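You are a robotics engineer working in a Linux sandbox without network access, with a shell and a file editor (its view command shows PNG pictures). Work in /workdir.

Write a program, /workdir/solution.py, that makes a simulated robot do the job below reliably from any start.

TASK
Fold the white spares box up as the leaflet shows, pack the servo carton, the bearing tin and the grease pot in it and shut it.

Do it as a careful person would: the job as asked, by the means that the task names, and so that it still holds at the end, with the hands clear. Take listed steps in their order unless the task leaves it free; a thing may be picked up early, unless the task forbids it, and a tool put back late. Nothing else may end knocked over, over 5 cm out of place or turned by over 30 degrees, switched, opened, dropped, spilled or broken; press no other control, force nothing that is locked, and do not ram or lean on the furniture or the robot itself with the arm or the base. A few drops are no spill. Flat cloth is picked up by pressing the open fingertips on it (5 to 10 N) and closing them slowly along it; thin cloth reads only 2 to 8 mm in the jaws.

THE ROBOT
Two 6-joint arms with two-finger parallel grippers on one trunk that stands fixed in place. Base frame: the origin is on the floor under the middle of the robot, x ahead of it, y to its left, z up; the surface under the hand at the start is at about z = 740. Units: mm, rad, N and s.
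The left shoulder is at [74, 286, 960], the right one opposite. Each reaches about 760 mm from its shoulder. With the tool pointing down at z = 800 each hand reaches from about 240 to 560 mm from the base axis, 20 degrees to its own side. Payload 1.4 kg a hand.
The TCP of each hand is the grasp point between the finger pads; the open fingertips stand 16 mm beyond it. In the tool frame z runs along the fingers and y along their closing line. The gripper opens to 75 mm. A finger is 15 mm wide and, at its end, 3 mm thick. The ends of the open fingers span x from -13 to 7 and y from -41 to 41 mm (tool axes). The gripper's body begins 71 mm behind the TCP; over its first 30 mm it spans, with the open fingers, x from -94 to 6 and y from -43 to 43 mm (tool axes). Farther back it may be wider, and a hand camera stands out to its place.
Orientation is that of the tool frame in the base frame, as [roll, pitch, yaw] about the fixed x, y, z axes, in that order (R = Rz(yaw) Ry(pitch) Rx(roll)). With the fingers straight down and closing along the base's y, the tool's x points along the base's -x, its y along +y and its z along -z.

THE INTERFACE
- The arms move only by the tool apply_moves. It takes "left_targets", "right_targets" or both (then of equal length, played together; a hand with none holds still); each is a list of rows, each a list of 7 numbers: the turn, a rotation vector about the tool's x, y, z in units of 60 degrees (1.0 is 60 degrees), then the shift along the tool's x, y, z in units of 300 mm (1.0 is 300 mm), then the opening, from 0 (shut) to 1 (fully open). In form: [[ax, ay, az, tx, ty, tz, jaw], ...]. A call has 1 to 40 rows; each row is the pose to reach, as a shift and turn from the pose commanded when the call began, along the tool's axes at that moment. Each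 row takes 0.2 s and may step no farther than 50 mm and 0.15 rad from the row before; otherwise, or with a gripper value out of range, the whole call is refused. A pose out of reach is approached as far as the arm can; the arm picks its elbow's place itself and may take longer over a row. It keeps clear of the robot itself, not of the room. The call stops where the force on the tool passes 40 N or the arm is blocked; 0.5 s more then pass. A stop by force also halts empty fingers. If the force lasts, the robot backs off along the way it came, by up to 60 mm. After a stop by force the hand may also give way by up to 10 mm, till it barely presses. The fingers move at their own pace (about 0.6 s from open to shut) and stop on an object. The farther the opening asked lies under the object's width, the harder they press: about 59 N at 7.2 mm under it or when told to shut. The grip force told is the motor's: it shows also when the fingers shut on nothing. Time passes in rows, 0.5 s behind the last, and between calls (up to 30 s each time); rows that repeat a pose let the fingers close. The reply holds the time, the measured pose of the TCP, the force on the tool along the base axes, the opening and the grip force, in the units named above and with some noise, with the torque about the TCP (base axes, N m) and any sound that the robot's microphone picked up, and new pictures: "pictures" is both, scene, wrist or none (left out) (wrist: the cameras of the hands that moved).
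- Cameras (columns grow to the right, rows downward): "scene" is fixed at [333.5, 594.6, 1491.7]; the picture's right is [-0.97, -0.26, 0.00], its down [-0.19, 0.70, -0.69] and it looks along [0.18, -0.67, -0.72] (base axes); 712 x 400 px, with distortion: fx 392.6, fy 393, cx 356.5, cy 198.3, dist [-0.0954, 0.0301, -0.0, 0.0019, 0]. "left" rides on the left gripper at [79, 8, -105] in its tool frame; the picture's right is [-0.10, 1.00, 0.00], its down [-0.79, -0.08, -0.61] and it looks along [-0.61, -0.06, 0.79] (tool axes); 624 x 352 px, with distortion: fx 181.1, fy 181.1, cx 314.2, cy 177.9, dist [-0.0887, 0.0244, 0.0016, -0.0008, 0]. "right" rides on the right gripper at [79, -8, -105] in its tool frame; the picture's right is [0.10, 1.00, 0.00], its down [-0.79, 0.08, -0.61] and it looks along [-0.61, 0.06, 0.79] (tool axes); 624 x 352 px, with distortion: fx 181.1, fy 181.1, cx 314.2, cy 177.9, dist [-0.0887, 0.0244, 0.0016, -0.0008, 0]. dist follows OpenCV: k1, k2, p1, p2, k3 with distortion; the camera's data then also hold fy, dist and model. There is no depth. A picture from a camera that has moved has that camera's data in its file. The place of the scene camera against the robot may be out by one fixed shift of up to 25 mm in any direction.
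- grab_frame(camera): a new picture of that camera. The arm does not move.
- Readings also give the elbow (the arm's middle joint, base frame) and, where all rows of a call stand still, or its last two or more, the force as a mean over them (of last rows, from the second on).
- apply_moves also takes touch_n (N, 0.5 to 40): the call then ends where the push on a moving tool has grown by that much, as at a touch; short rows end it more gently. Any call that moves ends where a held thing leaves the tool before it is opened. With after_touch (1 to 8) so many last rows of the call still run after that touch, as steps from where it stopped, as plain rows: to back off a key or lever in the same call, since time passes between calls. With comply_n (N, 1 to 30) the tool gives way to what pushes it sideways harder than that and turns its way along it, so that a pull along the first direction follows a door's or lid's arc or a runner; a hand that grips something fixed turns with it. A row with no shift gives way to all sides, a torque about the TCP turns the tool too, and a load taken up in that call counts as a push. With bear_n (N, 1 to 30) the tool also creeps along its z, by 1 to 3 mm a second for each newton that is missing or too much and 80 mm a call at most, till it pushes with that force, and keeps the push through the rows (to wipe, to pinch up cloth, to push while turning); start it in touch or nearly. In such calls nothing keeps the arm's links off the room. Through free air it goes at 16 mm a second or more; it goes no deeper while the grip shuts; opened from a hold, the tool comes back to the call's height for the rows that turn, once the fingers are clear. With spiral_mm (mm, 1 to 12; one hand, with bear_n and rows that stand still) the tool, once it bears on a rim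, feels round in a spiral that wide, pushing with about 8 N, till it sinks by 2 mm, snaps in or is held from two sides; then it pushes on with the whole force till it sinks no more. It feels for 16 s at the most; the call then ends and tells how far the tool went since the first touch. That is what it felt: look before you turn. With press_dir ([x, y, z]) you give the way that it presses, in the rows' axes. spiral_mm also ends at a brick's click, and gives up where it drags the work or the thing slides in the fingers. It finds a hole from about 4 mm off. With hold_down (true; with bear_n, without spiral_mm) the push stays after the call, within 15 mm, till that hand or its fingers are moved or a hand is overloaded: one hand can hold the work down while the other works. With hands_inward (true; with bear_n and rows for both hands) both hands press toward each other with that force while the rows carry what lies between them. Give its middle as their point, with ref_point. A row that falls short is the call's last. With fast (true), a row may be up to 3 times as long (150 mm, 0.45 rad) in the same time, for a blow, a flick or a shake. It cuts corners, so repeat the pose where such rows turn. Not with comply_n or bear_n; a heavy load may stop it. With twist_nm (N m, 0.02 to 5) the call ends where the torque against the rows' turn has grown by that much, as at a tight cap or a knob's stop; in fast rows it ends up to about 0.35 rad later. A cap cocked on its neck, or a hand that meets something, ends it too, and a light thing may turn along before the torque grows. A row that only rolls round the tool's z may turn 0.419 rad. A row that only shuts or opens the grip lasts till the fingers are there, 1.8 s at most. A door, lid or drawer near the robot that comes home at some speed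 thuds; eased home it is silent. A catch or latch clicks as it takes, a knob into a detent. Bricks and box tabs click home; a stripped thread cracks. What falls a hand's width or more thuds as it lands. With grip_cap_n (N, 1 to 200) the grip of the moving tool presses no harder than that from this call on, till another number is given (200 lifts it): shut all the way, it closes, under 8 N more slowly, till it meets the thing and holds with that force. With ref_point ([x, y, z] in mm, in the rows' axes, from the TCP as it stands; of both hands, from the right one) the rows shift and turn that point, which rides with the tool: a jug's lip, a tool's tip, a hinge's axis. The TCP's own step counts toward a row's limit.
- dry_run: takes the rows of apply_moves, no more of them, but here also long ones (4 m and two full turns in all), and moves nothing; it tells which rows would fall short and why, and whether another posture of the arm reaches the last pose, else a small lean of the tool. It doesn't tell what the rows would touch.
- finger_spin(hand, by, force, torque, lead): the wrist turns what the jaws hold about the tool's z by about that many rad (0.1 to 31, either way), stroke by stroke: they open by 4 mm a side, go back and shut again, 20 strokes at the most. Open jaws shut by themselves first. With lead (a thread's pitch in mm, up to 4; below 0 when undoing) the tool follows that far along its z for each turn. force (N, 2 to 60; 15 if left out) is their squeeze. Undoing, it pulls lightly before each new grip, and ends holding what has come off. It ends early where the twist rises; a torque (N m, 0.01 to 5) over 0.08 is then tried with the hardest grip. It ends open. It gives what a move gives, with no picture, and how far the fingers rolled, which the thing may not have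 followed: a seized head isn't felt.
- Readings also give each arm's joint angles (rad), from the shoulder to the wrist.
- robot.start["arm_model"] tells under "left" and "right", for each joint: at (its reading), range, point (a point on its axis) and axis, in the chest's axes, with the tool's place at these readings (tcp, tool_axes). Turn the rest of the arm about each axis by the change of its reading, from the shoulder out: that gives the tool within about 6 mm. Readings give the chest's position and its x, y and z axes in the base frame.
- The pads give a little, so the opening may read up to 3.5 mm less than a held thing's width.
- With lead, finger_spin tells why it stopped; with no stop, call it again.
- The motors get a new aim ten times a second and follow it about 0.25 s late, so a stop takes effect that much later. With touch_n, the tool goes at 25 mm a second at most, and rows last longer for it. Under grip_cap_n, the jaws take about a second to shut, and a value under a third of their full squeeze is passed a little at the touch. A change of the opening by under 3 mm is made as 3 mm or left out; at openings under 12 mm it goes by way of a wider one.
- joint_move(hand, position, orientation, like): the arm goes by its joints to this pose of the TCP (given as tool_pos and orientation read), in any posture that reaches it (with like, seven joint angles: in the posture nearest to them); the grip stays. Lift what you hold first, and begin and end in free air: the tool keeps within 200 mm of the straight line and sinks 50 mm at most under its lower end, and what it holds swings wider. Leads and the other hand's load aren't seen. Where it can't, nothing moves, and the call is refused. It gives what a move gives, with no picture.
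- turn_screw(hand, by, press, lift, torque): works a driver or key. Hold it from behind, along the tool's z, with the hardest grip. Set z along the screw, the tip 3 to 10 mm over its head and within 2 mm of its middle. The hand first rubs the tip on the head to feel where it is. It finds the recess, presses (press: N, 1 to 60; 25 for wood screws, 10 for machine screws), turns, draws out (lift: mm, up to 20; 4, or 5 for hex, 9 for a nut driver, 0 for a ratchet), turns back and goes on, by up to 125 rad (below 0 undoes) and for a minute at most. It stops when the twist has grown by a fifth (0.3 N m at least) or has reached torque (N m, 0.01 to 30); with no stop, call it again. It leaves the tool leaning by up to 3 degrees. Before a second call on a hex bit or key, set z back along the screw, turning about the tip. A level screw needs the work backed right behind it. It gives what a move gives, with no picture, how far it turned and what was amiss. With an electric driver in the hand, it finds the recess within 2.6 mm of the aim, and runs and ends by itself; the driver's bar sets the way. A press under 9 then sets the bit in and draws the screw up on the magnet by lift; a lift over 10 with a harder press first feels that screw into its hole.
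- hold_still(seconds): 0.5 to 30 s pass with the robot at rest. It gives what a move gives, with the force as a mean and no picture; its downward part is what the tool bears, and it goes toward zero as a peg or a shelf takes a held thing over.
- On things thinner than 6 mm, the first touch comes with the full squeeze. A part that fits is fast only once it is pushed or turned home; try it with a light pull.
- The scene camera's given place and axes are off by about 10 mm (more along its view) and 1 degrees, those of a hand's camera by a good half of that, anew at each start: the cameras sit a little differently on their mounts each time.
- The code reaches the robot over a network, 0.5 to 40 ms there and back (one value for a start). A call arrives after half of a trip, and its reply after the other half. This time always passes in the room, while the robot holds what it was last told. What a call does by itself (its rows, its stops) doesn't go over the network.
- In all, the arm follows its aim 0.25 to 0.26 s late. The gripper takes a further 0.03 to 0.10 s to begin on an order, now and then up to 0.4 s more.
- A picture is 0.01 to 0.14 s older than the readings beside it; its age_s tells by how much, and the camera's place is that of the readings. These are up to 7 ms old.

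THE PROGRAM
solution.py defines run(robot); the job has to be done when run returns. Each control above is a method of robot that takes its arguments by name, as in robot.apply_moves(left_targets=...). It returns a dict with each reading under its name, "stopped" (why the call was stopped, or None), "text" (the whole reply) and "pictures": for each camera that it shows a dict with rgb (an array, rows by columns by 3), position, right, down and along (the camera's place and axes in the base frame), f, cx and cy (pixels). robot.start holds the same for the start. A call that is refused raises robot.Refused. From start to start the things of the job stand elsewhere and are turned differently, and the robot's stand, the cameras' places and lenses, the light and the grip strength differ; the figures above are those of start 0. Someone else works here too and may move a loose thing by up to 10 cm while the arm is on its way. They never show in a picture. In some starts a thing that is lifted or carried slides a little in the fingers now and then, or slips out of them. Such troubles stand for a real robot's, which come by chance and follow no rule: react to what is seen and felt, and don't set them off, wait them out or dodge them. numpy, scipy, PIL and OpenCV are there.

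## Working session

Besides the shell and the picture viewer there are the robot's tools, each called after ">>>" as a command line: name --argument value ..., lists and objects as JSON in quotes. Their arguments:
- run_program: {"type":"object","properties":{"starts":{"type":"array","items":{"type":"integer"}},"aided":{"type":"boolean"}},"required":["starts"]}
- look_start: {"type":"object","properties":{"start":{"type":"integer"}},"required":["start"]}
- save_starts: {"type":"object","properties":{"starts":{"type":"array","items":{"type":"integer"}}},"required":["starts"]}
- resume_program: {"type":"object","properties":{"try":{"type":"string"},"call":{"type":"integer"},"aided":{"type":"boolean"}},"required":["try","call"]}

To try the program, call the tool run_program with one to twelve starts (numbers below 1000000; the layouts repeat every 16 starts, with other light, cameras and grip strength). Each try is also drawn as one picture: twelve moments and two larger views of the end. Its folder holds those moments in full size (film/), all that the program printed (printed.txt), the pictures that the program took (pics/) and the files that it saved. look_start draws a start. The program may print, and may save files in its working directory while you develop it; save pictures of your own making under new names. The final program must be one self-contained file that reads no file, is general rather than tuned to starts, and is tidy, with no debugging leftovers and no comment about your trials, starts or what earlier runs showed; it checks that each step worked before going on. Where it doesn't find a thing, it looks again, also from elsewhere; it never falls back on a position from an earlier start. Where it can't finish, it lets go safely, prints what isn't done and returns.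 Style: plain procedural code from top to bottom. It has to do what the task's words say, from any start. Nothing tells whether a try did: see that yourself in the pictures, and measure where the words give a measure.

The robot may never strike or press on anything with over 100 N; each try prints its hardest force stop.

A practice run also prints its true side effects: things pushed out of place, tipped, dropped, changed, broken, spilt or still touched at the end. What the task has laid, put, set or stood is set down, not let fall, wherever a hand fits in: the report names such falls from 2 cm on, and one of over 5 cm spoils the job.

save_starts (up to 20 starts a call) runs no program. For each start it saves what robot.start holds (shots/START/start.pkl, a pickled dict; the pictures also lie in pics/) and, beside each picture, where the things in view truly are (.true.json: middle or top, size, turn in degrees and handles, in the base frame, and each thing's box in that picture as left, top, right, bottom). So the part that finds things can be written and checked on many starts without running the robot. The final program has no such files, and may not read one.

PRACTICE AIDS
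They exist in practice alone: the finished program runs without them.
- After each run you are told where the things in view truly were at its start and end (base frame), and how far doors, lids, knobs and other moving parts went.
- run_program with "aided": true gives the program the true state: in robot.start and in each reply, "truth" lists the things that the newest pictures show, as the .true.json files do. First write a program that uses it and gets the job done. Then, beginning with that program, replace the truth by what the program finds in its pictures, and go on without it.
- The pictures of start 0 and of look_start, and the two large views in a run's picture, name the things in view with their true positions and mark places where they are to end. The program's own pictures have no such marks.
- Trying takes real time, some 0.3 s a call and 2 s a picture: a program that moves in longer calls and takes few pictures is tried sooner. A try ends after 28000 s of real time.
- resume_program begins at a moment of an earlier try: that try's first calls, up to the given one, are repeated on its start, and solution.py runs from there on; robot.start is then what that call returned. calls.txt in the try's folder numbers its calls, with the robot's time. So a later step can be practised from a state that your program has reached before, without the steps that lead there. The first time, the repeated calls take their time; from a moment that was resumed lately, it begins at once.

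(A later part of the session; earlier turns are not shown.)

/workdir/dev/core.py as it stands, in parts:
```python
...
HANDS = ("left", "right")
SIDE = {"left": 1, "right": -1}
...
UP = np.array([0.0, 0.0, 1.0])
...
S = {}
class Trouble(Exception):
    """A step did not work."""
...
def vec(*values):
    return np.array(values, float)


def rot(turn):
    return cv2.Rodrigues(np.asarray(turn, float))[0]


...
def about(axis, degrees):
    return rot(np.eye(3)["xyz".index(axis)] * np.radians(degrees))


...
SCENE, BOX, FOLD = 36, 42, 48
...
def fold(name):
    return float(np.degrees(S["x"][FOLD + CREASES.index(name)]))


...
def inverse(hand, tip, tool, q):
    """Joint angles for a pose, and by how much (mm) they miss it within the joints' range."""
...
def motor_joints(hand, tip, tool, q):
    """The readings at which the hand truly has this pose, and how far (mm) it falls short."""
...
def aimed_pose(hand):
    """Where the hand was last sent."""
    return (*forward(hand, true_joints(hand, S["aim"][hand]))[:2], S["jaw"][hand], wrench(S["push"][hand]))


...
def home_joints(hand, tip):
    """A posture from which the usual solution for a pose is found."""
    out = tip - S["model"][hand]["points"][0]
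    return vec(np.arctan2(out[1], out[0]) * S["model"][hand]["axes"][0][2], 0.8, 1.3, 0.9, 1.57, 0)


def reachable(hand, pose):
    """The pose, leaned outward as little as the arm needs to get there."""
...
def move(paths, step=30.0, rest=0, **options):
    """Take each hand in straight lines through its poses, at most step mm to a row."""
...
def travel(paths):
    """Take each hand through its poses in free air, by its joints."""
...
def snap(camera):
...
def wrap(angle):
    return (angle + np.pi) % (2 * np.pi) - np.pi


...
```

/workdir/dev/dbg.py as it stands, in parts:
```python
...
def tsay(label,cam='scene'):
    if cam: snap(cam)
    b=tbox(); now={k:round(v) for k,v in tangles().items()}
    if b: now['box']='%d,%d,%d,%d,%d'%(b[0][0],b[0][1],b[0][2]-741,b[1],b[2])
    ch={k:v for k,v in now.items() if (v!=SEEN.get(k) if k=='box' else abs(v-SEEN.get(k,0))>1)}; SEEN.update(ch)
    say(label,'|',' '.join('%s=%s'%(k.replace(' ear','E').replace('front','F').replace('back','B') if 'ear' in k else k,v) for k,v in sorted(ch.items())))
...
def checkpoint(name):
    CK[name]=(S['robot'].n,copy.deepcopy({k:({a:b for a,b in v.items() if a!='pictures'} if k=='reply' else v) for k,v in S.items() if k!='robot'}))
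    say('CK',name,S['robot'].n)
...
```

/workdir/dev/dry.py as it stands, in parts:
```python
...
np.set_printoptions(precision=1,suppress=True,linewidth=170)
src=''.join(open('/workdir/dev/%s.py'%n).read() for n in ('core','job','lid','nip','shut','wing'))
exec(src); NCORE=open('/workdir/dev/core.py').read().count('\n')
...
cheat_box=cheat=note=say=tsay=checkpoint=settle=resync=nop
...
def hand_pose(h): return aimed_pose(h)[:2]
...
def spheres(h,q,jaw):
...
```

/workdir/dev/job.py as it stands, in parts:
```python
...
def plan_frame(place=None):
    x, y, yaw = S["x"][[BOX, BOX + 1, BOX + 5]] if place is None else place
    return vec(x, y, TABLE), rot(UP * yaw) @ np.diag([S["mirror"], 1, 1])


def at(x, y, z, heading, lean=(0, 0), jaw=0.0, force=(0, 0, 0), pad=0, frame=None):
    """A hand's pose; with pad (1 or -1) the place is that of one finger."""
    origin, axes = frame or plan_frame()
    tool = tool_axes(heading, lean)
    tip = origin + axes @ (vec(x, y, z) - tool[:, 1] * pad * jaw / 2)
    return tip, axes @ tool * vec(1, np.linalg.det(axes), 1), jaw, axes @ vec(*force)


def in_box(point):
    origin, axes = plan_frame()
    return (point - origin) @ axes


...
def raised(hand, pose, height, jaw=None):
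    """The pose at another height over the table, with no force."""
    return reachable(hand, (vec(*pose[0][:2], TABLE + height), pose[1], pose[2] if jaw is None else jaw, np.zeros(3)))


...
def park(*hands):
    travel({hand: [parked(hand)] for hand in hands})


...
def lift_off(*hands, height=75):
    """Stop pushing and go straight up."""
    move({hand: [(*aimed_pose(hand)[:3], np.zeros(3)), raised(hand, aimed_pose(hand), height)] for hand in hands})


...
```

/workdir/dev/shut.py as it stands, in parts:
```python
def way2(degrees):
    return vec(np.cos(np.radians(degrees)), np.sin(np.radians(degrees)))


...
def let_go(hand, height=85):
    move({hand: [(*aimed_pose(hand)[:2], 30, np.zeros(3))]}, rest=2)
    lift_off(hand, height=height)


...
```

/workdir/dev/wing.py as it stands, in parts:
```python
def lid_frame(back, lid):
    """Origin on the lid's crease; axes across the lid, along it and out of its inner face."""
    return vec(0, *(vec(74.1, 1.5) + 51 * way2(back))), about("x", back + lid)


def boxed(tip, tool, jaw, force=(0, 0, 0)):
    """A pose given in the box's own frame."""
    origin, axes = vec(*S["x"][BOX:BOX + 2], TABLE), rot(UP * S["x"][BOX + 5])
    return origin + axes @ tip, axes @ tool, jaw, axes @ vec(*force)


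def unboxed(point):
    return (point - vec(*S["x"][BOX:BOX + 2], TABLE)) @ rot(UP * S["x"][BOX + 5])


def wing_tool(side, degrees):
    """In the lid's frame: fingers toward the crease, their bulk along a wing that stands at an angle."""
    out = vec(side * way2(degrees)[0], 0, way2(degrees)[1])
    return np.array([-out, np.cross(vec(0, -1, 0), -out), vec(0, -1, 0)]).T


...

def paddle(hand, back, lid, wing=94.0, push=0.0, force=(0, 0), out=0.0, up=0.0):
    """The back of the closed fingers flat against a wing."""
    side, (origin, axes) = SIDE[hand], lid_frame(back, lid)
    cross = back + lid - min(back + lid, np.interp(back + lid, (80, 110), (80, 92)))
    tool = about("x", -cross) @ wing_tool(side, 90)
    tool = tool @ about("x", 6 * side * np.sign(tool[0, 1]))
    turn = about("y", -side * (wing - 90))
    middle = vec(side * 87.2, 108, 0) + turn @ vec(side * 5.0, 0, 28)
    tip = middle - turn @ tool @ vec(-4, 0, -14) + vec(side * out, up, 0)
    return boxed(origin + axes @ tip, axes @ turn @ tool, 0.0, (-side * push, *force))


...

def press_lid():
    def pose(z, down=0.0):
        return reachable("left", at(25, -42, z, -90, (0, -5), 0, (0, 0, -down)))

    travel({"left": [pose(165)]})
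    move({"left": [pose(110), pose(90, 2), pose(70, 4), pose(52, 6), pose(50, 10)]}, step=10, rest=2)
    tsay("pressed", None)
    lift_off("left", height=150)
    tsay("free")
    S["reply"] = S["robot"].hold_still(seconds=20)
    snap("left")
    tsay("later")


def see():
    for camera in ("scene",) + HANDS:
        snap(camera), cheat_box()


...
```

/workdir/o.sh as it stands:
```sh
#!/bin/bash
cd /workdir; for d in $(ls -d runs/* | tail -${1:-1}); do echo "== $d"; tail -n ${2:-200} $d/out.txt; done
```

>>> resume_program --try "044_start0" --call 338 --aided true

```text
start 0: the program ran to its end; ended at 637 s after 42 calls; force stops 0; side effects: none; picture: runs/045_start0/film.png
truly, at the start (base frame, mm): white spares box middle [419.0, -33.0, 741.0], turned 28.0 degrees; servo carton middle [520.0, -328.0, 750.0], turned 93.0 degrees; white spares box inside top [418.0, -31.0, 743.0], turned 28.0 degrees; bearing tin middle [435.0, -281.0, 749.0], turned -64.0 degrees; grease pot middle [580.0, -243.0, 750.0], turned -107.0 degrees; white spares box left back ear middle [269.0, -1.0, 741.0], turned to 0.0 degrees (shut 90.0, open 0.0); white spares box left lid wing middle [231.0, 90.0, 741.0], turned to 0.0 degrees (shut 90.0, open 0.0); white spares box back wall middle [372.0, 55.0, 741.0], turned to -0.0 degrees (shut 90.0, open 0.0); white spares box lid middle [326.0, 138.0, 741.0], turned to -0.0 degrees (shut 90.0, open 0.0); white spares box left front ear middle [364.0, -177.0, 741.0], turned to -0.0 degrees (shut 90.0, open 0.0); white spares box left side middle [316.0, -89.0, 741.0], turned to 0.0 degrees (shut 90.0, open 0.0); white spares box lid flap middle [284.0, 217.0, 741.0], turned to 0.0 degrees (shut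 90.0, open 0.0); white spares box right lid wing middle [418.0, 191.0, 741.0], turned to 0.0 degrees (shut 90.0, open 0.0); white spares box right back ear middle [475.0, 110.0, 741.0], turned to 0.0 degrees (shut 90.0, open 0.0); white spares box wall top middle [480.0, -146.0, 741.0], turned to -0.0 degrees (shut 90.0, open 0.0); white spares box inner wall middle [494.0, -171.0, 741.0], turned to -0.0 degrees (shut 90.0, open 0.0)
truly, at the end (base frame, mm): white spares box middle [435.0, -26.0, 741.0], turned 82.0 degrees; servo carton middle [520.0, -328.0, 750.0], turned 93.0 degrees; white spares box inside top [433.0, -25.0, 743.0], turned 82.0 degrees; bearing tin middle [435.0, -281.0, 749.0], turned -64.0 degrees; grease pot middle [580.0, -243.0, 750.0], turned -107.0 degrees; white spares box wall top middle [505.0, -36.0, 793.0], turned to 80.8 degrees (shut 90.0, open 0.0); white spares box inner wall middle [502.0, -35.0, 768.0], turned to 98.3 degrees (shut 90.0, open 0.0); white spares box right side middle [448.0, 66.0, 767.0], turned to 88.6 degrees (shut 90.0, open 0.0); white spares box front wall middle [509.0, -36.0, 767.0], turned to 89.5 degrees (shut 90.0, open 0.0); white spares box right back ear middle [375.0, 47.0, 768.0], turned to 92.5 degrees (shut 90.0, open 0.0); white spares box right lid wing middle [319.0, 87.0, 848.0], turned to 63.0 degrees (shut 90.0, open 0.0); white spares box lid flap middle [280.0, -4.0, 903.0], turned to 104.1 degrees (shut 90.0, open 0.0); white spares box lid middle [292.0, -5.0, 837.0], turned to 18.4 degrees (shut 90.0, open 0.0); white spares box back wall middle [343.0, -13.0, 759.0], turned to 43.2 degrees (shut 90.0, open 0.0); white spares box left side middle [422.0, -117.0, 767.0], turned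 to 88.6 degrees (shut 90.0, open 0.0); white spares box left back ear middle [357.0, -79.0, 768.0], turned to 91.3 degrees (shut 90.0, open 0.0)
truly, parts that move: white spares box left back ear turns from 90 (shut) to 0 (open) degrees: 0 at the start, 0 to 92.1 on the way, 91.3 at the end; white spares box left lid wing turns from 90 (shut) to 0 (open) degrees: 0 at the start, 0 to 114 on the way, 63.7 at the end; white spares box back wall turns from 90 (shut) to 0 (open) degrees: -0 at the start, -0 to 90.6 on the way, 43.2 at the end; white spares box lid turns from 90 (shut) to 0 (open) degrees: -0 at the start, -0 to 42.7 on the way, 18.4 at the end; white spares box left front ear turns from 90 (shut) to 0 (open) degrees: -0 at the start, -0 to 90 on the way, 89.6 at the end; white spares box left side turns from 90 (shut) to 0 (open) degrees: 0 at the start, 0 to 89 on the way, 88.6 at the end; white spares box lid flap turns from 90 (shut) to 0 (open) degrees: 0 at the start, 0 to 172 on the way, 104.1 at the end; white spares box right lid wing turns from 90 (shut) to 0 (open) degrees: 0 at the start, 0 to 111.1 on the way, 63 at the end
```

```bash
cd /workdir && ./o.sh; cd dev; python view.py -
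```

```text
== runs/045_start0
astride | back=45 BE+=93 BE-=92 box=411,-19,0,87,0 flap=104 FE-=90 lid=19 side+=89 side-=89 top=81
pinched [2.4, 2.4] | back=38 box=408,-22,1,86,0 lid=25 wing+=30 wing-=30
twisted | back=43 box=411,-23,1,86,0 lid=21 wing+=78 wing-=80
wings | box=409,-22,0,86,0 lid=19 wing+=38 wing-=39
CK twisted 348
  touch [-6  0  0]/[ 3  1 -1] [7 0 1]/[-3  1 -1] | back=41 box=408,-22,1,86,0 inner=98 wing+=54 wing-=56
  in [-28  -7  10]/[ 4  0 -1] [32 -3 11]/[-5  1 -1] | box=402,-27,3,84,1 wing+=100 wing-=114
  in [-20  -4   6]/[ 8  0 -2] [26 -3  9]/[-8  0  0] | back=44 box=399,-22,1,85,0 wing+=111
  in [-7 -3  2]/[11  1 -1] [13 -2  5]/[-10   1   0] | back=38 box=400,-22,1,85,1 lid=27 wing-=112
CK squeezed 356
  56,27 [-9 -6 -2]/[10  2 -1] [14 -1  2]/[-8  3  0] | back=51 box=404,-26,1,83,0 lid=31
  68,31 [-12  -8  -3]/[ 8  3 -1] [13 -1  1]/[-9  3  1] | back=63 box=405,-26,0,82,0 flap=106 lid=33
  80,36 [-14 -10  -2]/[7 2 1] [14 -2  1]/[-7  4  0] | back=75 box=405,-24,0,81,0 flap=108 front=90 FE+=90 lid=36 wing-=64
  89,40 [-46 -10   5]/[2 2 0] [ 47 -10   8]/[-1  1  0] | back=42 box=406,-23,0,81,0 flap=104 lid=18 wing+=63
  90,50 [-49  -8   6]/[1 3 0] [51 -7  9]/[-1  2  0] | 
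  90,60 [-52 -12  10]/[ 0 -1  2] [52 -5  8]/[-1  2  0] | 
  90,68 [-49  -3   4]/[0 0 1] [50 -1  6]/[0 1 1] | 
CK down 369
released | box=435,-26,0,82,0
CK released 373
pressed | 
free | 
later | 
CK end 380
0 s twist  | 1 l twist  | 2 r twist  | 3 s squeeze  | 4 l squeeze  | 5 s squeeze  | 6 l squeeze  | 7 s squeeze  | 8 l squeeze  | 9 s squeeze  | 10 l squeeze  | 11 s squeeze  | 12 s squeeze  | 13 l squeeze  | 14 s squeeze 
```

```bash
cd /workdir/dev; python view.py - 0,3,4,5,6,7,8,9,10
```

```text
(no output)
```

View /workdir/pics/a.png

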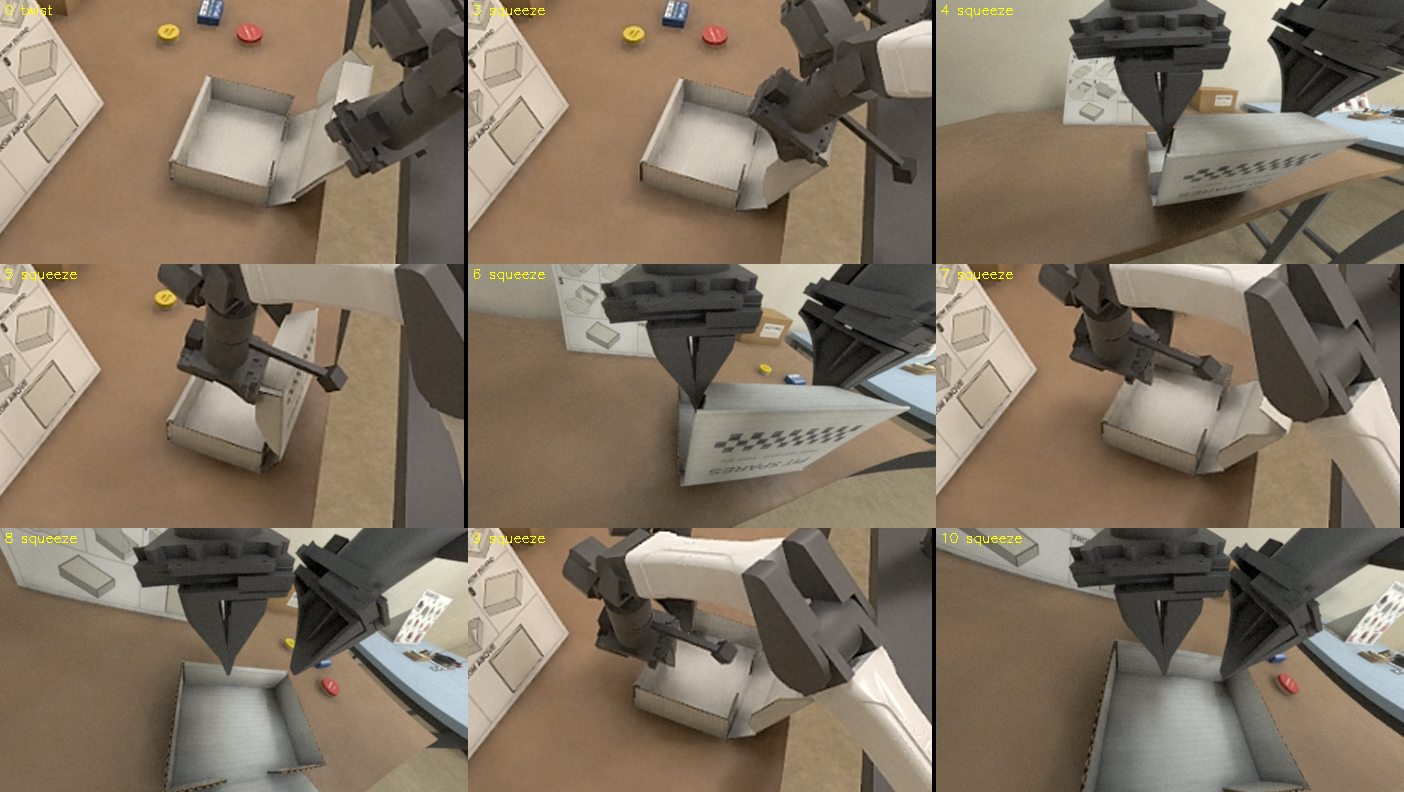

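```bash
cd /workdir
python - <<'E'
s=open('dev/wing.py').read()
a=s.index("def paddle("); b=s.index("def press_lid")
s=s[:a]+'''def paddle(hand, back, lid, wing=92.0, push=0.0, force=(0, 0), out=0.0, up=0.0):
    """The back of the closed fingers flat against a wing and the lid's edge."""
    side, (origin, axes) = SIDE[hand], lid_frame(back, lid)
    cross = back + lid - 90 + np.interp(back + lid, (65, 110, 150), (0, 18, 8))
    tool = about("x", -cross) @ wing_tool(side, 90)
    tool = tool @ about("x", 6 * side * np.sign(tool[0, 1]))
    turn = about("y", -side * (wing - 90))
    depth = np.interp(cross, (-25, 10, 40, 65), (8, 16, 24, 27))
    tip = vec(side * 87.2, 88, 0) + turn @ vec(side * 3.5, 0, depth) + vec(side * out, up, 0)
    return boxed(origin + axes @ tip, axes @ turn @ tool, 0.0, (-side * push, *force))


def both_paddles(*a, **k):
    return {hand: [paddle(hand, *a, **k)] for hand in HANDS}


def show_paddles(label):
    tsay("  %s %s" % (label, " ".join("%s/%s" % (np.round(unboxed(hand_pose(h)[0]) - unboxed(aimed_pose(h)[0])).astype(int), np.round(S["reply"][h + "_force"] @ rot(UP * S["x"][BOX + 5])).astype(int)) for h in HANDS)), None)


def squeeze_shut():
    back, lid = fold("back"), fold("lid")
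    out = 41.3 * np.cos(np.radians(min(fold("wing+"), fold("wing-"))))
    both, show = both_paddles, show_paddles
    move(both(back, lid, out=out + 14, up=70))
    move(both(back, lid, out=out + 14))
    move(both(back, lid, out=out, push=2), step=6, rest=1)
    show("touch")
    for share, push in ((0.7, 4), (0.35, 5.5), (0, 7), (0, 9)):
        move(both(back, lid, out=out * share, push=push), step=5, rest=1)
        show("in")
    snap("scene"), snap("left"), cheat_box()
    checkpoint("squeezed")
    squeeze2()


def squeeze2():
    both, show = both_paddles, show_paddles
    for back, lid, forward, down in ((56, 25, 0.5, 1), (68, 30, 0.7, 1.3), (80, 35, 0.8, 1.5), (89, 38, 1, 1.5), (90, 44, 0.9, 1.8), (90, 50, 0.7, 1.8), (90, 60, 0.5, 2), (90, 68, 0.3, 2.5)):
        move(both(back, lid, push=9.5, force=(-forward, -down)), step=8, rest=1)
        show("%d,%d" % (back, lid))
        if back in (68, 89) or lid in (50, 68):
            snap("scene"), snap("left")
        if abs(unboxed(hand_pose("left")[0])[0]) < 65:
            raise Trouble("slipped")
    checkpoint("down")
    move(both(90, 68, push=0), step=8)
    move({hand: [paddle(hand, 90, 68, out=25), raised(hand, paddle(hand, 90, 68, out=25), 130)] for hand in HANDS}, step=10)
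    tsay("released")
    park("right")
    checkpoint("released")
    press_lid()


'''+s[b:]
open('dev/wing.py','w').write(s)
E
python dev/dry.py 'setf(side=90,front_ear=90,back_ear=92,front=90,top=83,inner=96,back=44,lid=19,wing=38,flap=104)
def see():
    setf(back=44,lid=20,wing=40)
wings()' 412 -6 88 1;  ./mk.sh dev/core.py dev/job.py dev/lid.py dev/nip.py dev/shut.py dev/wing.py dev/x5.py dev/dbg.py && ./rs.py 45 twisted squeeze_shut
```

```text
TROUBLE the right hand does not reach [ 229. -111.  911.] [('wings', 898), ('twist_wings', 759), ('travel', -340), ('joints_for', -436)]
try 045_start0 call 348
```

>>> resume_program --try "045_start0" --call 348 --aided true

```text
start 0: the program ran to its end; ended at 596 s after 11 calls; force stops 0; side effects: none; picture: runs/046_start0/film.png
truly, at the start (base frame, mm): white spares box middle [419.0, -33.0, 741.0], turned 28.0 degrees; servo carton middle [520.0, -328.0, 750.0], turned 93.0 degrees; white spares box inside top [418.0, -31.0, 743.0], turned 28.0 degrees; bearing tin middle [435.0, -281.0, 749.0], turned -64.0 degrees; grease pot middle [580.0, -243.0, 750.0], turned -107.0 degrees; white spares box left back ear middle [269.0, -1.0, 741.0], turned to 0.0 degrees (shut 90.0, open 0.0); white spares box left lid wing middle [231.0, 90.0, 741.0], turned to 0.0 degrees (shut 90.0, open 0.0); white spares box back wall middle [372.0, 55.0, 741.0], turned to -0.0 degrees (shut 90.0, open 0.0); white spares box lid middle [326.0, 138.0, 741.0], turned to -0.0 degrees (shut 90.0, open 0.0); white spares box left front ear middle [364.0, -177.0, 741.0], turned to -0.0 degrees (shut 90.0, open 0.0); white spares box left side middle [316.0, -89.0, 741.0], turned to 0.0 degrees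 (shut 90.0, open 0.0); white spares box lid flap middle [284.0, 217.0, 741.0], turned to 0.0 degrees (shut 90.0, open 0.0); white spares box right lid wing middle [418.0, 191.0, 741.0], turned to 0.0 degrees (shut 90.0, open 0.0); white spares box right back ear middle [475.0, 110.0, 741.0], turned to 0.0 degrees (shut 90.0, open 0.0); white spares box wall top middle [480.0, -146.0, 741.0], turned to -0.0 degrees (shut 90.0, open 0.0); white spares box inner wall middle [494.0, -171.0, 741.0], turned to -0.0 degrees (shut 90.0, open 0.0)
truly, at the end (base frame, mm): white spares box middle [426.0, 31.0, 741.0], turned 80.0 degrees; servo carton middle [520.0, -328.0, 750.0], turned 93.0 degrees; white spares box inside top [424.0, 31.0, 743.0], turned 80.0 degrees; bearing tin middle [435.0, -281.0, 749.0], turned -64.0 degrees; grease pot middle [580.0, -243.0, 750.0], turned -107.0 degrees; white spares box right lid wing middle [302.0, 150.0, 841.0], turned to 64.9 degrees (shut 90.0, open 0.0); white spares box lid flap middle [253.0, 62.0, 892.0], turned to 104.0 degrees (shut 90.0, open 0.0); white spares box lid middle [273.0, 58.0, 828.0], turned to 18.2 degrees (shut 90.0, open 0.0); white spares box left lid wing middle [266.0, -41.0, 839.0], turned to 51.3 degrees (shut 90.0, open 0.0); white spares box right back ear middle [369.0, 105.0, 768.0], turned to 92.5 degrees (shut 90.0, open 0.0); white spares box left back ear middle [346.0, -19.0, 768.0], turned to 91.4 degrees (shut 90.0, open 0.0); white spares box back wall middle [333.0, 47.0, 757.0], turned to 36.3 degrees (shut 90.0, open 0.0); white spares box right side middle [442.0, 121.0, 767.0], turned to 88.9 degrees (shut 90.0, open 0.0); white spares box left side middle [410.0, -60.0, 767.0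], turned to 88.9 degrees (shut 90.0, open 0.0); white spares box wall top middle [496.0, 18.0, 793.0], turned to 80.9 degrees (shut 90.0, open 0.0); white spares box right front ear middle [507.0, 80.0, 768.0], turned to 89.6 degrees (shut 90.0, open 0.0)
truly, parts that move: white spares box left back ear turns from 90 (shut) to 0 (open) degrees: 0 at the start, 0 to 91.6 on the way, 91.4 at the end; white spares box left lid wing turns from 90 (shut) to 0 (open) degrees: 0 at the start, 0 to 100.7 on the way, 51.3 at the end; white spares box back wall turns from 90 (shut) to 0 (open) degrees: -0 at the start, -0 to 44.8 on the way, 36.3 at the end; white spares box lid turns from 90 (shut) to 0 (open) degrees: -0 at the start, -0 to 24.7 on the way, 18.2 at the end; white spares box left front ear turns from 90 (shut) to 0 (open) degrees: -0 at the start, -0 to -0 on the way, -0 at the end; white spares box left side turns from 90 (shut) to 0 (open) degrees: 0 at the start, 0 to 88.9 on the way, 88.9 at the end; white spares box lid flap turns from 90 (shut) to 0 (open) degrees: 0 at the start, 0 to 104.2 on the way, 104 at the end; white spares box right lid wing turns from 90 (shut) to 0 (open) degrees: 0 at the start, 0 to 108.6 on the way, 64.9 at the end
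```

```bash
cd /workdir && ./o.sh
```

```text
== runs/046_start0
  touch [-1 -2  0]/[3 1 0] [3 0 1]/[-3  2  0] | back=41 BE+=92 BE-=91 box=410,-21,1,86,0 flap=104 inner=98 lid=19 side+=89 side-=89 top=81 wing+=52 wing-=52
  in [-4 -1  0]/[5 1 0] [ 5 -1  1]/[-3  2  0] | back=38 box=410,-21,1,87,0 wing+=70 wing-=72
  in [-9 -4  1]/[4 2 0] [10 -2  2]/[-4  0  0] | box=410,-21,0,86,0 wing+=93 wing-=92
  in [-4 -2  0]/[8 0 0] [6 3 1]/[-8  2 -1] | box=410,-22,1,85,0 wing+=109 wing-=101
  in [-32 -10   4]/[1 3 0] [32 -6  6]/[ 1  0 -1] | back=36 box=426,29,1,81,0 wing+=78 wing-=55
CK squeezed 357
  56,25 [-44 -13   8]/[-1  1  0] [ 60 -11  19]/[0 0 0] | box=426,31,0,80,0 FE+=90 wing+=65 wing-=51
EXC Trouble('slipped') [('run', 1676), ('squeeze_shut', 1508), ('squeeze2', 1519)]
at exc | 
CK end 359
```

```bash
cd /workdir
cat > /tmp/scan.py <<'E'
def pin(hand,back,lid,th,c,a=112,d=30):
    side=SIDE[hand]; o,A=lid_frame(back,lid); out=vec(side*way2(th)[0],0,way2(th)[1]); Y=vec(0,1,0)
    cc,ss=way2(c); u=cc*Y-ss*out; w=cc*out+ss*Y
    return boxed(o+A@(vec(87.2*side,a,0)+d*out),A@np.array([-w,np.cross(-u,-w),-u]).T,0)
for bx in (375,395,415):
  S['x'][[BOX,BOX+1,BOX+5]]=bx,0,np.pi/2
  for back,lid,th,c in ((44,20,30,0),(44,20,90,0),(44,20,30,20),(44,20,90,20),(44,20,30,35),(60,28,60,35),(70,32,90,35),(75,35,90,0),(75,35,90,35),(90,43,90,20),(90,50,90,20),(90,50,90,35),(90,56,90,30),(90,56,90,35),(90,56,90,40)):
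    P={h:pin(h,back,lid,th,c) for h in HANDS}; Q={}
    for h in HANDS: Q[h],miss=motor_joints(h,P[h][0],P[h][1],home_joints(h,P[h][0]))
    lo,hi=S['model']['right']['range'].T; m=np.minimum(Q['right']-lo,hi-Q['right'])
    (k,p),(k2,p2)=[spheres(h,Q[h],0) for h in HANDS]; d=np.linalg.norm(p[:,None]-p2,axis=2)-RAD[k][:,None]-RAD[k2]
    b=np.hypot(np.maximum(p[:,0]-160,0),np.maximum(p[:,2]-875,0))-RAD[k]; b[k==9]=999
    print(bx,back+lid,th,c,'miss %.0f'%miss,'j4 %.0f j6 %.0f'%(m[3]*57,m[5]*57),'arms %.0f'%d.min(),'beam %.0f'%b.min(),P['right'][0].round())
E
python dev/dry.py "$(cat /tmp/scan.py)" 400 0 90 1
```

```text
375 64 30 0 miss 0 j4 40 j6 2 arms 51 beam 58 [ 229. -113.  884.]
375 64 90 0 miss 0 j4 39 j6 59 arms 13 beam 79 [242. -87. 891.]
375 64 30 20 miss 60 j4 25 j6 0 arms 23 beam 36 [ 229. -113.  884.]
375 64 90 20 miss 0 j4 50 j6 51 arms 7 beam 28 [242. -87. 891.]
375 64 30 35 miss 112 j4 8 j6 0 arms -56 beam 13 [ 229. -113.  884.]
375 88 60 35 miss 0 j4 30 j6 31 arms -25 beam 60 [ 297. -102.  899.]
375 102 90 35 miss 0 j4 41 j6 74 arms 27 beam 97 [336. -87. 893.]
375 110 90 0 miss 41 j4 0 j6 86 arms 30 beam 206 [354. -87. 886.]
375 110 90 35 miss 0 j4 34 j6 77 arms 31 beam 122 [354. -87. 886.]
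375 133 90 20 miss 132 j4 0 j6 89 arms 12 beam 247 [399. -87. 854.]
375 140 90 20 miss 135 j4 0 j6 91 arms 34 beam 254 [406. -87. 842.]
375 140 90 35 miss 24 j4 0 j6 87 arms 37 beam 212 [406. -87. 842.]
375 146 90 30 miss 116 j4 0 j6 90 arms 29 beam 251 [411. -87. 830.]
375 146 90 35 miss 91 j4 0 j6 89 arms 19 beam 245 [411. -87. 830.]
375 146 90 40 miss 33 j4 0 j6 88 arms 35 beam 215 [411. -87. 830.]
395 64 30 0 miss 0 j4 43 j6 7 arms 51 beam 75 [ 249. -113.  884.]
395 64 90 0 miss 0 j4 41 j6 63 arms 16 beam 79 [262. -87. 891.]
395 64 30 20 miss 44 j4 28 j6 0 arms 23 beam 37 [ 249. -113.  884.]
395 64 90 20 miss 0 j4 55 j6 57 arms 11 beam 28 [262. -87. 891.]
395 64 30 35 miss 98 j4 11 j6 0 arms -53 beam 8 [ 249. -113.  884.]
395 88 60 35 miss 0 j4 33 j6 35 arms -22 beam 64 [ 317. -102.  899.]
395 102 90 35 miss 0 j4 41 j6 76 arms 30 beam 107 [356. -87. 893.]
395 110 90 0 miss 83 j4 0 j6 87 arms 20 beam 227 [374. -87. 886.]
395 110 90 35 miss 0 j4 33 j6 79 arms 33 beam 134 [374. -87. 886.]
395 133 90 20 miss 120 j4 0 j6 90 arms 33 beam 259 [419. -87. 854.]
395 140 90 20 miss 129 j4 0 j6 92 arms 50 beam 258 [426. -87. 842.]
395 140 90 35 miss 89 j4 0 j6 88 arms 20 beam 250 [426. -87. 842.]
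395 146 90 30 miss 113 j4 0 j6 91 arms 45 beam 255 [431. -87. 830.]
395 146 90 35 miss 99 j4 0 j6 90 arms 35 beam 254 [431. -87. 830.]
395 146 90 40 miss 109 j4 0 j6 88 arms 37 beam 235 [431. -87. 830.]
415 64 30 0 miss 0 j4 46 j6 11 arms 51 beam 88 [ 269. -113.  884.]
415 64 90 0 miss 0 j4 42 j6 66 arms 19 beam 79 [282. -87. 891.]
415 64 30 20 miss 29 j4 32 j6 0 arms 14 beam 39 [ 269. -113.  884.]
415 64 90 20 miss 0 j4 58 j6 62 arms 15 beam 28 [282. -87. 891.]
415 64 30 35 miss 83 j4 15 j6 0 arms -53 beam 5 [ 269. -113.  884.]
415 88 60 35 miss 0 j4 34 j6 38 arms -20 beam 72 [ 337. -102.  899.]
415 102 90 35 miss 0 j4 41 j6 78 arms 32 beam 118 [376. -87. 893.]
415 110 90 0 miss 169 j4 0 j6 88 arms 17 beam 261 [394. -87. 886.]
415 110 90 35 miss 0 j4 32 j6 80 arms 35 beam 147 [394. -87. 886.]
415 133 90 20 miss 115 j4 0 j6 90 arms 49 beam 262 [439. -87. 854.]
415 140 90 20 miss 120 j4 0 j6 92 arms 65 beam 260 [446. -87. 842.]
415 140 90 35 miss 83 j4 0 j6 89 arms 35 beam 258 [446. -87. 842.]
415 146 90 30 miss 106 j4 0 j6 92 arms 61 beam 258 [451. -87. 830.]
415 146 90 35 miss 95 j4 0 j6 90 arms 51 beam 257 [451. -87. 830.]
415 146 90 40 miss 81 j4 0 j6 89 arms 40 beam 256 [451. -87. 830.]
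```

```bash
cd /workdir && cat > /tmp/scan.py <<'E'
def pin(hand,back,lid,th,c,a=108,d=32,tilt=0):
    side=-SIDE[hand]; o,A=lid_frame(back,lid); out=vec(side*way2(th)[0],0,way2(th)[1]); Y=vec(0,1,0)
    cc,ss=way2(c); u=cc*Y-ss*out; w=-(cc*out+ss*Y)
    return boxed(o+A@(vec(87.2*side,a,0)+d*out),A@about('x',tilt)@np.array([-w,np.cross(-u,-w),-u]).T,0)
def ev(h,*a,**k):
    P=pin(h,*a,**k); q=home_joints(h,P[0])
    rng=S['model'][h]['range'].copy(); S['model'][h]['range']=rng+vec(-.5,.5)
    q,miss=inverse(h,P[0],P[1],q); S['model'][h]['range']=rng
    lo,hi=rng.T; m=np.minimum(q-lo,hi-q)*57.3
    return q,(m.min() if miss<1 else -99),m.argmin()+1
def pair(ql,qr):
    (k,p),(k2,p2)=spheres('left',ql,0),spheres('right',qr,0); d=np.linalg.norm(p[:,None]-p2,axis=2)-RAD[k][:,None]-RAD[k2]
    p=np.vstack([p,p2]); k=np.r_[k,k2]
    b=np.hypot(np.maximum(p[:,0]-160,0),np.maximum(p[:,2]-875,0))-RAD[k]; b[k==9]=999
    return d.min(),b.min(),(p[:,0]-RAD[k])[k!=9].min()
for yaw in (-45,-60,-75,-90):
 for bx,by in ((365,-60),(365,-20),(365,20),(385,-60),(385,-20),(385,20)):
  S['x'][[BOX,BOX+1,BOX+5]]=bx,by,np.radians(yaw)
  r=[ev('left',46,20,0,0),ev('left',46,20,0,0,tilt=12),ev('left',46,20,0,-15,tilt=12),ev('left',74,34,90,10),ev('right',74,34,0,0),ev('right',74,34,90,10),ev('left',90,56,90,10),ev('right',90,56,90,10)]
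  print(yaw,bx,by,' '.join('%4.0f(%d)'%(m,j) for _,m,j in r),'arms/beam/minx',np.round(pair(r[3][0],r[4][0])),np.round(pair(r[6][0],r[7][0])))
E
python dev/dry.py "$(cat /tmp/scan.py)" 400 0 90 1
```

```text
-45 365 -60    4(4)   12(4)   32(4)   19(4)    6(6)   19(4)  -10(6)   29(3) arms/beam/minx [ 34. 133. 225.] [ 22. -12. 148.]
-45 365 -20    4(4)   13(4)   31(4)   22(4)   11(6)   15(4)   -8(6)   31(3) arms/beam/minx [ 34. 133. 225.] [ 28. -12. 148.]
-45 365 20    3(4)   13(4)   29(4)   24(4)   15(6)    9(4)   -4(6)   36(3) arms/beam/minx [ 32. 133. 225.] [ 35. -12. 148.]
-45 385 -60   -1(4)    8(4)   30(4)   18(4)    5(6)   16(4)   -7(6)   33(3) arms/beam/minx [ 34. 145. 245.] [ 22.   8. 168.]
-45 385 -20   -0(4)    9(4)   29(4)   21(4)    9(6)   11(4)   -4(6)   36(3) arms/beam/minx [ 35. 145. 245.] [ 28.   8. 168.]
-45 385 20   -1(4)   10(4)   27(4)   24(4)   13(6)    2(4)   -1(6)   40(3) arms/beam/minx [ 33. 145. 245.] [ 34.   8. 168.]
-60 365 -60  -99(4)   -4(4)   19(4)   20(4)   20(6)   23(4)   12(6)   20(3) arms/beam/minx [ 31. 137. 232.] [ 40. -17. 138.]
-60 365 -20  -19(4)   -0(4)   19(4)   23(4)   25(6)   20(4)   16(6)   24(3) arms/beam/minx [ 29. 137. 232.] [ 40. -17. 138.]
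-60 365 20  -16(4)    2(4)   18(4)   26(4)   29(6)   16(4)   20(6)   30(3) arms/beam/minx [ 28. 137. 232.] [ 40. -17. 138.]
-60 385 -60  -99(4)  -13(4)   15(4)   18(4)   19(6)   20(4)   16(6)   25(3) arms/beam/minx [ 32. 150. 252.] [ 38.  -2. 158.]
-60 385 -20  -99(4)   -6(4)   15(4)   22(4)   23(6)   16(4)   20(6)   28(3) arms/beam/minx [ 31. 150. 252.] [ 39.  -2. 158.]
-60 385 20  -99(4)   -3(4)   15(4)   25(4)   28(6)   11(4)   25(6)   33(3) arms/beam/minx [ 30. 150. 252.] [ 40.  -2. 158.]
-75 365 -60  -99(4)  -99(4)   -3(4)   20(4)   35(6)   26(4)   38(5)   16(3) arms/beam/minx [ 28. 146. 247.] [ 33. -17. 142.]
-75 365 -20  -99(4)  -99(4)    1(4)   24(4)   39(4)   23(4)   39(5)   22(3) arms/beam/minx [ 28. 146. 247.] [ 30. -17. 142.]
-75 365 20  -99(4)  -23(4)    2(4)   26(4)   37(4)   20(4)   34(3)   28(3) arms/beam/minx [ 28. 146. 247.] [ 27. -17. 142.]
-75 385 -60  -99(4)  -99(4)  -99(4)   18(4)   33(6)   23(4)   39(5)   20(3) arms/beam/minx [ 30. 160. 267.] [ 35.   2. 162.]
-75 385 -20  -99(4)  -99(4)  -11(4)   22(4)   38(4)   21(4)   40(5)   25(3) arms/beam/minx [ 29. 160. 267.] [ 32.   2. 162.]
-75 385 20  -99(4)  -99(4)   -6(4)   25(4)   35(4)   17(4)   36(3)   31(3) arms/beam/minx [ 30. 160. 267.] [ 30.   2. 162.]
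-90 365 -60  -99(4)  -99(4)  -99(4)   18(4)   41(4)   27(4)   42(3)   18(3) arms/beam/minx [ 29. 161. 269.] [ 27.   1. 144.]
-90 365 -20  -99(4)  -99(4)  -99(4)   22(4)   38(4)   25(4)   33(3)   25(3) arms/beam/minx [ 30. 161. 269.] [ 25.   1. 150.]
-90 365 20  -99(4)  -99(4)  -99(4)   25(4)   35(4)   22(4)   25(3)   33(3) arms/beam/minx [ 31. 161. 269.] [ 25.   1. 150.]
-90 385 -60  -99(4)  -99(4)  -99(4)   16(4)   40(4)   26(4)   44(3)   21(3) arms/beam/minx [ 31. 176. 289.] [ 30.  21. 162.]
-90 385 -20  -99(4)  -99(4)  -99(4)   20(4)   37(4)   23(4)   35(3)   28(3) arms/beam/minx [ 31. 176. 289.] [ 28.  21. 167.]
-90 385 20  -99(4)  -99(4)  -99(4)   23(4)   34(4)   20(4)   28(3)   35(3) arms/beam/minx [ 32. 176. 289.] [ 28.  21. 167.]
```

```bash
cd /workdir && cat > dev/carry.py <<'E'


def placed(tip, tool, jaw, force=(0, 0, 0)):
    origin, axes = plan_frame()
    return origin + axes @ tip, axes @ tool * vec(1, np.linalg.det(axes), 1), jaw, axes @ vec(*force)


def on_wing(hand, back, lid, wing, jaw, cross=18, away=0.0, force=(0, 0, 0)):
    """Fingers astride a wing, from the flap's end."""
    side = -1 if hand == S["lid hand"] else 1
    origin, axes = lid_frame(back, lid)
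    out, along = vec(side * way2(wing)[0], 0, way2(wing)[1]), vec(0, 1, 0)
    c, s = way2(cross)
    up, across = c * along - s * out, c * out + s * along
    tip = vec(87.2 * side, 104, 0) + 33 * out + away * up
    return placed(origin + axes @ tip, axes @ np.array([across, np.cross(-up, across), -up]).T, jaw, force)


def shut_place():
    return vec(402, -20 * S["mirror"], np.radians(-70 if S["mirror"] > 0 else -110))


def misses(label):
    tsay("  %s %s" % (label, " ".join("%s/%s j%.0f" % (np.round(in_box(hand_pose(h)[0]) - in_box(aimed_pose(h)[0])).astype(int), np.round(S["reply"][h + "_force"] @ plan_frame()[1]).astype(int), S["reply"][h + "_opening"]) for h in HANDS)), None)


def turn_box2():
    L, F = S["lid hand"], S["front hand"]
    S["tag"] = "turn"
    start, goal = S["x"][[BOX, BOX + 1, BOX + 5]], shut_place()
    change = np.r_[goal[:2] - start[:2], wrap(goal[2] - start[2])]

    def grip(z, jaw, share=0.0, down=0.0):
        return reachable(F, at(50, -70.6, z, 0, (0, 0), jaw, (0, 0, -down), frame=plan_frame(start + share * change)))

    travel({F: [grip(80, 45)]})
    move({F: [grip(24, 45)]})
    move({F: [grip(24, 5)]}, rest=4)
    move({F: [grip(25, 5, f) for f in (0, 0.25, 0.5, 0.75, 1)] + [grip(24, 5, 1, 5)]}, step=15)
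    S["x"][[BOX, BOX + 1, BOX + 5]] = start + change
    see()
    tsay("turned", None)
    checkpoint("turned")
    take_wings()


def take_wings():
    L, F = S["lid hand"], S["front hand"]
    S["tag"] = "take"
    back, lid = fold("back"), fold("lid")

    def hook(back, lid, gap, up=0.0, pull=0.0):
        origin, axes = lid_frame(back, lid)
        _, y, z = origin + axes @ vec(0, 120, 0)
        return reachable(L, at(-116, y + gap, z - 18 + up, 0, (0, 0), 60, (0, -pull, 0), 1))

    travel({L: [hook(back, lid, 14, 45)]})
    move({L: [hook(back, lid, 14), hook(58, 24, 2, 0, 0.7), hook(70, 28, 2, 0, 1.5)]}, step=12, rest=1)
    misses("hooked")
    tip, tool, _, _ = on_wing(L, 74, 32, 0, 0)
    back_way = plan_frame()[1][:, 1]
    move({L: [(tip - back_way * 7, tool, 18, -1.5 * back_way), (tip, tool, 0, -1.5 * back_way)]}, step=8, rest=4, grip_cap_n=40)
    misses("pinched")
    move({L: [on_wing(L, 74, 32, a, 0) for a in (0, 30, 60, 90)]}, step=10, rest=1)
    misses("twisted")
    let_go(F, 85)
    travel({F: [reachable(F, at(130, -70, 150, 0, (0, 0), 40))]})
    see()
    checkpoint("one")
    take_second()


def take_second():
    L, F = S["lid hand"], S["front hand"]
    travel({F: [on_wing(F, 74, 32, 0, 40, away=50)]})
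    move({F: [on_wing(F, 74, 32, 0, 40)]}, step=15)
    move({F: [on_wing(F, 74, 32, 0, 0)]}, rest=4, grip_cap_n=40)
    misses("pinched")
    move({F: [on_wing(F, 74, 32, a, 0) for a in (30, 60, 90)]}, step=10, rest=1)
    misses("twisted")
    see()
    checkpoint("two")
    carry()


def carry():
    L, F = S["lid hand"], S["front hand"]
    S["tag"] = "carry"
    for back, lid in ((84, 35), (92, 37), (93, 43), (92, 50), (91, 57)):
        move({h: [on_wing(h, back, lid, 90, 0, force=(0, -0.7, -1.5))] for h in HANDS}, step=8, rest=1)
        misses("%d,%d" % (back, lid))
    see()
    checkpoint("in")
    S["tag"] = "down"

    def press(total, gap=0.0, down=0.0, x=45):
        origin, axes = lid_frame(90, total - 90)
        _, y, z = origin + axes @ vec(0, 105, -2)
        return reachable(F, at(x, y, z + gap, 90, (-10, 12), 0, (0, -0.15 * down, -down)))

    move({F: [on_wing(F, 91, 57, 90, 14)]}, rest=2, grip_cap_n=200)
    move({F: [on_wing(F, 91, 57, 90, 14, away=50)]}, step=12)
    misses("one off")
    travel({F: [press(148, 55, x=70)]})
    move({F: [press(148, 12), press(148, 0, 3)]}, step=10, rest=1)
    misses("held")
    move({L: [on_wing(L, 91, 57, 90, 14)]}, rest=2, grip_cap_n=200)
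    move({L: [on_wing(L, 91, 57, 90, 14, away=50)]}, step=12)
    misses("both off")
    park(L)
    for total, down in ((157, 4), (165, 5), (172, 6), (180, 7), (181, 12)):
        move({F: [press(total, 0, down)]}, step=8, rest=1)
        misses(total)
    checkpoint("pressed")
    lift_off(F, height=130)
    tsay("free")
    S["reply"] = S["robot"].hold_still(seconds=25)
    see()
    tsay("later")
E
sed -i "s/'shut','wing'))/'shut','wing','carry'))/" dev/dry.py
python dev/dry.py 'setf(side=90,front_ear=90,back_ear=92,front=90,top=83,inner=96,back=46,lid=20,wing=0,flap=104)
def see(): pass
turn_box2()' 388 -63 0 1
```

```text
TROUBLE the left hand does not reach [411. 109. 889.] [('turn_box2', 954), ('take_wings', 974), ('move', -353), ('joints_for', -436)]
turn          8s joint=24(r6) far=-505(rj5) r:front=-6(finger@turn_box2:948) r:top=-7(finger@turn_box2:948) r:inner=-7(finger@turn_box2:948) r:front ear+=-3(finger@turn_box2:948)
take          8s arms=22(j5/wrist) joint=4(l4@take_wings:972<turn_box2:954) far=-504(lfback) l:wing-=-2(tip@take_wings:968<turn_box2:954)
```

```bash
cd /workdir && cat > /tmp/scan.py <<'E'
def ev(h,P):
    q=home_joints(h,P[0])
    rng=S['model'][h]['range'].copy(); S['model'][h]['range']=rng+vec(-.5,.5)
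    q,miss=inverse(h,P[0],P[1],q); S['model'][h]['range']=rng
    lo,hi=rng.T; m=np.minimum(q-lo,hi-q)*57.3
    return q,(m.min() if miss<1 else -99),m.argmin()+1
def pair(ql,qr):
    (k,p),(k2,p2)=spheres('left',ql,0),spheres('right',qr,0); d=np.linalg.norm(p[:,None]-p2,axis=2)-RAD[k][:,None]-RAD[k2]
    p=np.vstack([p,p2]); k=np.r_[k,k2]
    b=np.hypot(np.maximum(p[:,0]-160,0),np.maximum(p[:,2]-875,0))-RAD[k]; b[k==9]=999
    return d.min(),b.min()
for yaw,bx,by in ((-70,402,-20),(-70,390,0),(-80,390,0),(-90,390,0)):
  S['x'][[BOX,BOX+1,BOX+5]]=bx,by,np.radians(yaw)
  for c in (10,18):
   for b,l in ((74,32),(82,35)):
    r={h:[ev(h,on_wing(h,b,l,a,0,c)) for a in (0,30,60,90)]+[ev(h,on_wing(h,91,57,90,0,c))] for h in HANDS}
    print(yaw,bx,by,c,b+l,' | '.join(' '.join('%3.0f(%d)'%(m,j) for _,m,j in r[h]) for h in HANDS),np.round([min(pair(r['left'][3][0],x[0])[0] for x in r['right'][:4]),*pair(r['left'][4][0],r['right'][4][0])]))
E
python dev/dry.py "$(cat /tmp/scan.py)" 400 0 90 1
```

```text
-70 402 -20 10 106  14(4)  11(4)  13(4)  19(4)  36(5) |  30(4)  20(4)  14(4)  12(4)  26(3) [-1. 36. 16.]
-70 402 -20 10 117  24(4)  22(4)  25(4)  31(4)  36(5) |  37(6)  44(4)  39(4)  38(4)  26(3) [-5. 36. 16.]
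-70 402 -20 18 106   3(4)  -3(4)   1(4)  11(4)  44(6) |  27(4)  10(4)  -4(4)  -8(4)  35(3) [-17.  36.  21.]
-70 402 -20 18 117  12(4)  10(4)  15(4)  25(4)  44(6) |  41(6)  35(4)  26(4)  25(4)  35(3) [-21.  36.  21.]
-70 390 0 10 106  18(4)  15(4)  16(4)  22(4)  36(5) |  29(4)  20(4)  13(4)  12(4)  27(3) [-2. 34.  4.]
-70 390 0 10 117  27(4)  26(4)  28(4)  34(4)  36(5) |  40(6)  43(4)  38(4)  38(4)  27(3) [-6. 34.  4.]
-70 390 0 18 106   7(4)   3(4)   5(4)  14(4)  44(6) |  26(4)   8(4)  -5(4)  -7(4)  35(3) [-17.  34.   9.]
-70 390 0 18 117  16(4)  14(4)  18(4)  28(4)  44(6) |  44(6)  33(4)  25(4)  25(4)  35(3) [-22.  34.   9.]
-80 390 0 10 106  21(4)  17(4)  16(4)  20(4)  36(3) |  27(4)  19(4)  15(4)  16(4)  27(3) [-0. 30. 12.]
-80 390 0 10 117  35(4)  31(4)  32(4)  36(4)  36(3) |  47(4)  40(4)  37(4)  38(4)  27(3) [-4. 30. 12.]
-80 390 0 18 106  12(4)   4(4)   3(4)  11(4)  41(3) |  21(4)   7(4)  -1(4)   1(4)  35(3) [-16.  30.  17.]
-80 390 0 18 117  25(4)  19(4)  20(4)  28(4)  41(3) |  41(4)  29(4)  24(4)  26(4)  35(3) [-20.  30.  17.]
-90 390 0 10 106  24(4)  18(4)  16(4)  18(4)  30(3) |  24(4)  18(4)  16(4)  18(4)  30(3) [ 1. 29. 26.]
-90 390 0 10 117  42(4)  36(4)  35(4)  38(4)  30(3) |  42(4)  36(4)  35(4)  38(4)  30(3) [-2. 29. 26.]
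-90 390 0 18 106  17(4)   5(4)   1(4)   6(4)  37(3) |  17(4)   5(4)   1(4)   6(4)  37(3) [-13.  29.  30.]
-90 390 0 18 117  33(4)  24(4)  22(4)  28(4)  37(3) |  33(4)  24(4)  22(4)  28(4)  37(3) [-17.  29.  30.]
```

```bash
cd /workdir && python - <<'E'
s=open('/tmp/scan.py').read()
s=s[:s.index("for yaw,bx")]+'''
for yaw,bx,by in ((-75,402,0),(-85,402,0)):
  S['x'][[BOX,BOX+1,BOX+5]]=bx,by,np.radians(yaw)
  for c in ((10,10),(18,10),(18,5),(10,5),(10,0)):
   for b,l in ((78,33),):
    r={h:[ev(h,on_wing(h,b,l,a,0,cc)) for a in (0,30,60,90)]+[ev(h,on_wing(h,91,57,90,0,cc))] for h,cc in zip(HANDS,c)}
    print(yaw,bx,by,c,b+l,' | '.join(' '.join('%3.0f(%d)'%(m,j) for _,m,j in r[h]) for h in HANDS),np.round([pair(r['left'][3][0],x[0])[0] for x in r['right'][:4]]+[*pair(r['left'][4][0],r['right'][4][0])]))
'''
open('/tmp/scan.py','w').write(s)
E
python dev/dry.py "$(cat /tmp/scan.py)" 400 0 90 1
```

```text
-75 402 0 (10, 10) 111  25(4)  21(4)  22(4)  27(4)  39(5) |  37(4)  29(4)  24(4)  24(4)  29(3) [-2. -1. 16. 39. 33. 19.]
-75 402 0 (18, 10) 111  14(4)   8(4)  10(4)  19(4)  45(3) |  37(4)  29(4)  24(4)  24(4)  29(3) [10.  7. 19. 41. 33. 24.]
-75 402 0 (18, 5) 111  14(4)   8(4)  10(4)  19(4)  45(3) |  40(4)  35(4)  32(4)  33(4)  24(3) [26. 24. 31. 44. 36. 24.]
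-75 402 0 (10, 5) 111  25(4)  21(4)  22(4)  27(4)  39(5) |  40(4)  35(4)  32(4)  33(4)  24(3) [14. 15. 24. 38. 32. 19.]
-75 402 0 (10, 0) 111  25(4)  21(4)  22(4)  27(4)  39(5) |  40(6)  41(4)  41(4)  41(4)  20(3) [31. 31. 35. 40. 34. 19.]
-85 402 0 (10, 10) 111  30(4)  24(4)  23(4)  27(4)  34(3) |  34(4)  27(4)  24(4)  26(4)  30(3) [-0. -0. 15. 38. 31. 30.]
-85 402 0 (18, 10) 111  21(4)  11(4)  10(4)  16(4)  40(3) |  34(4)  27(4)  24(4)  26(4)  30(3) [14.  9. 20. 41. 33. 35.]
-85 402 0 (18, 5) 111  21(4)  11(4)  10(4)  16(4)  40(3) |  38(4)  34(4)  32(4)  33(4)  26(3) [28. 26. 32. 44. 37. 35.]
-85 402 0 (10, 5) 111  30(4)  24(4)  23(4)  27(4)  34(3) |  38(4)  34(4)  32(4)  33(4)  26(3) [15. 15. 24. 38. 32. 30.]
-85 402 0 (10, 0) 111  30(4)  24(4)  23(4)  27(4)  34(3) |  41(4)  41(4)  40(4)  40(4)  22(3) [32. 32. 35. 41. 36. 30.]
```

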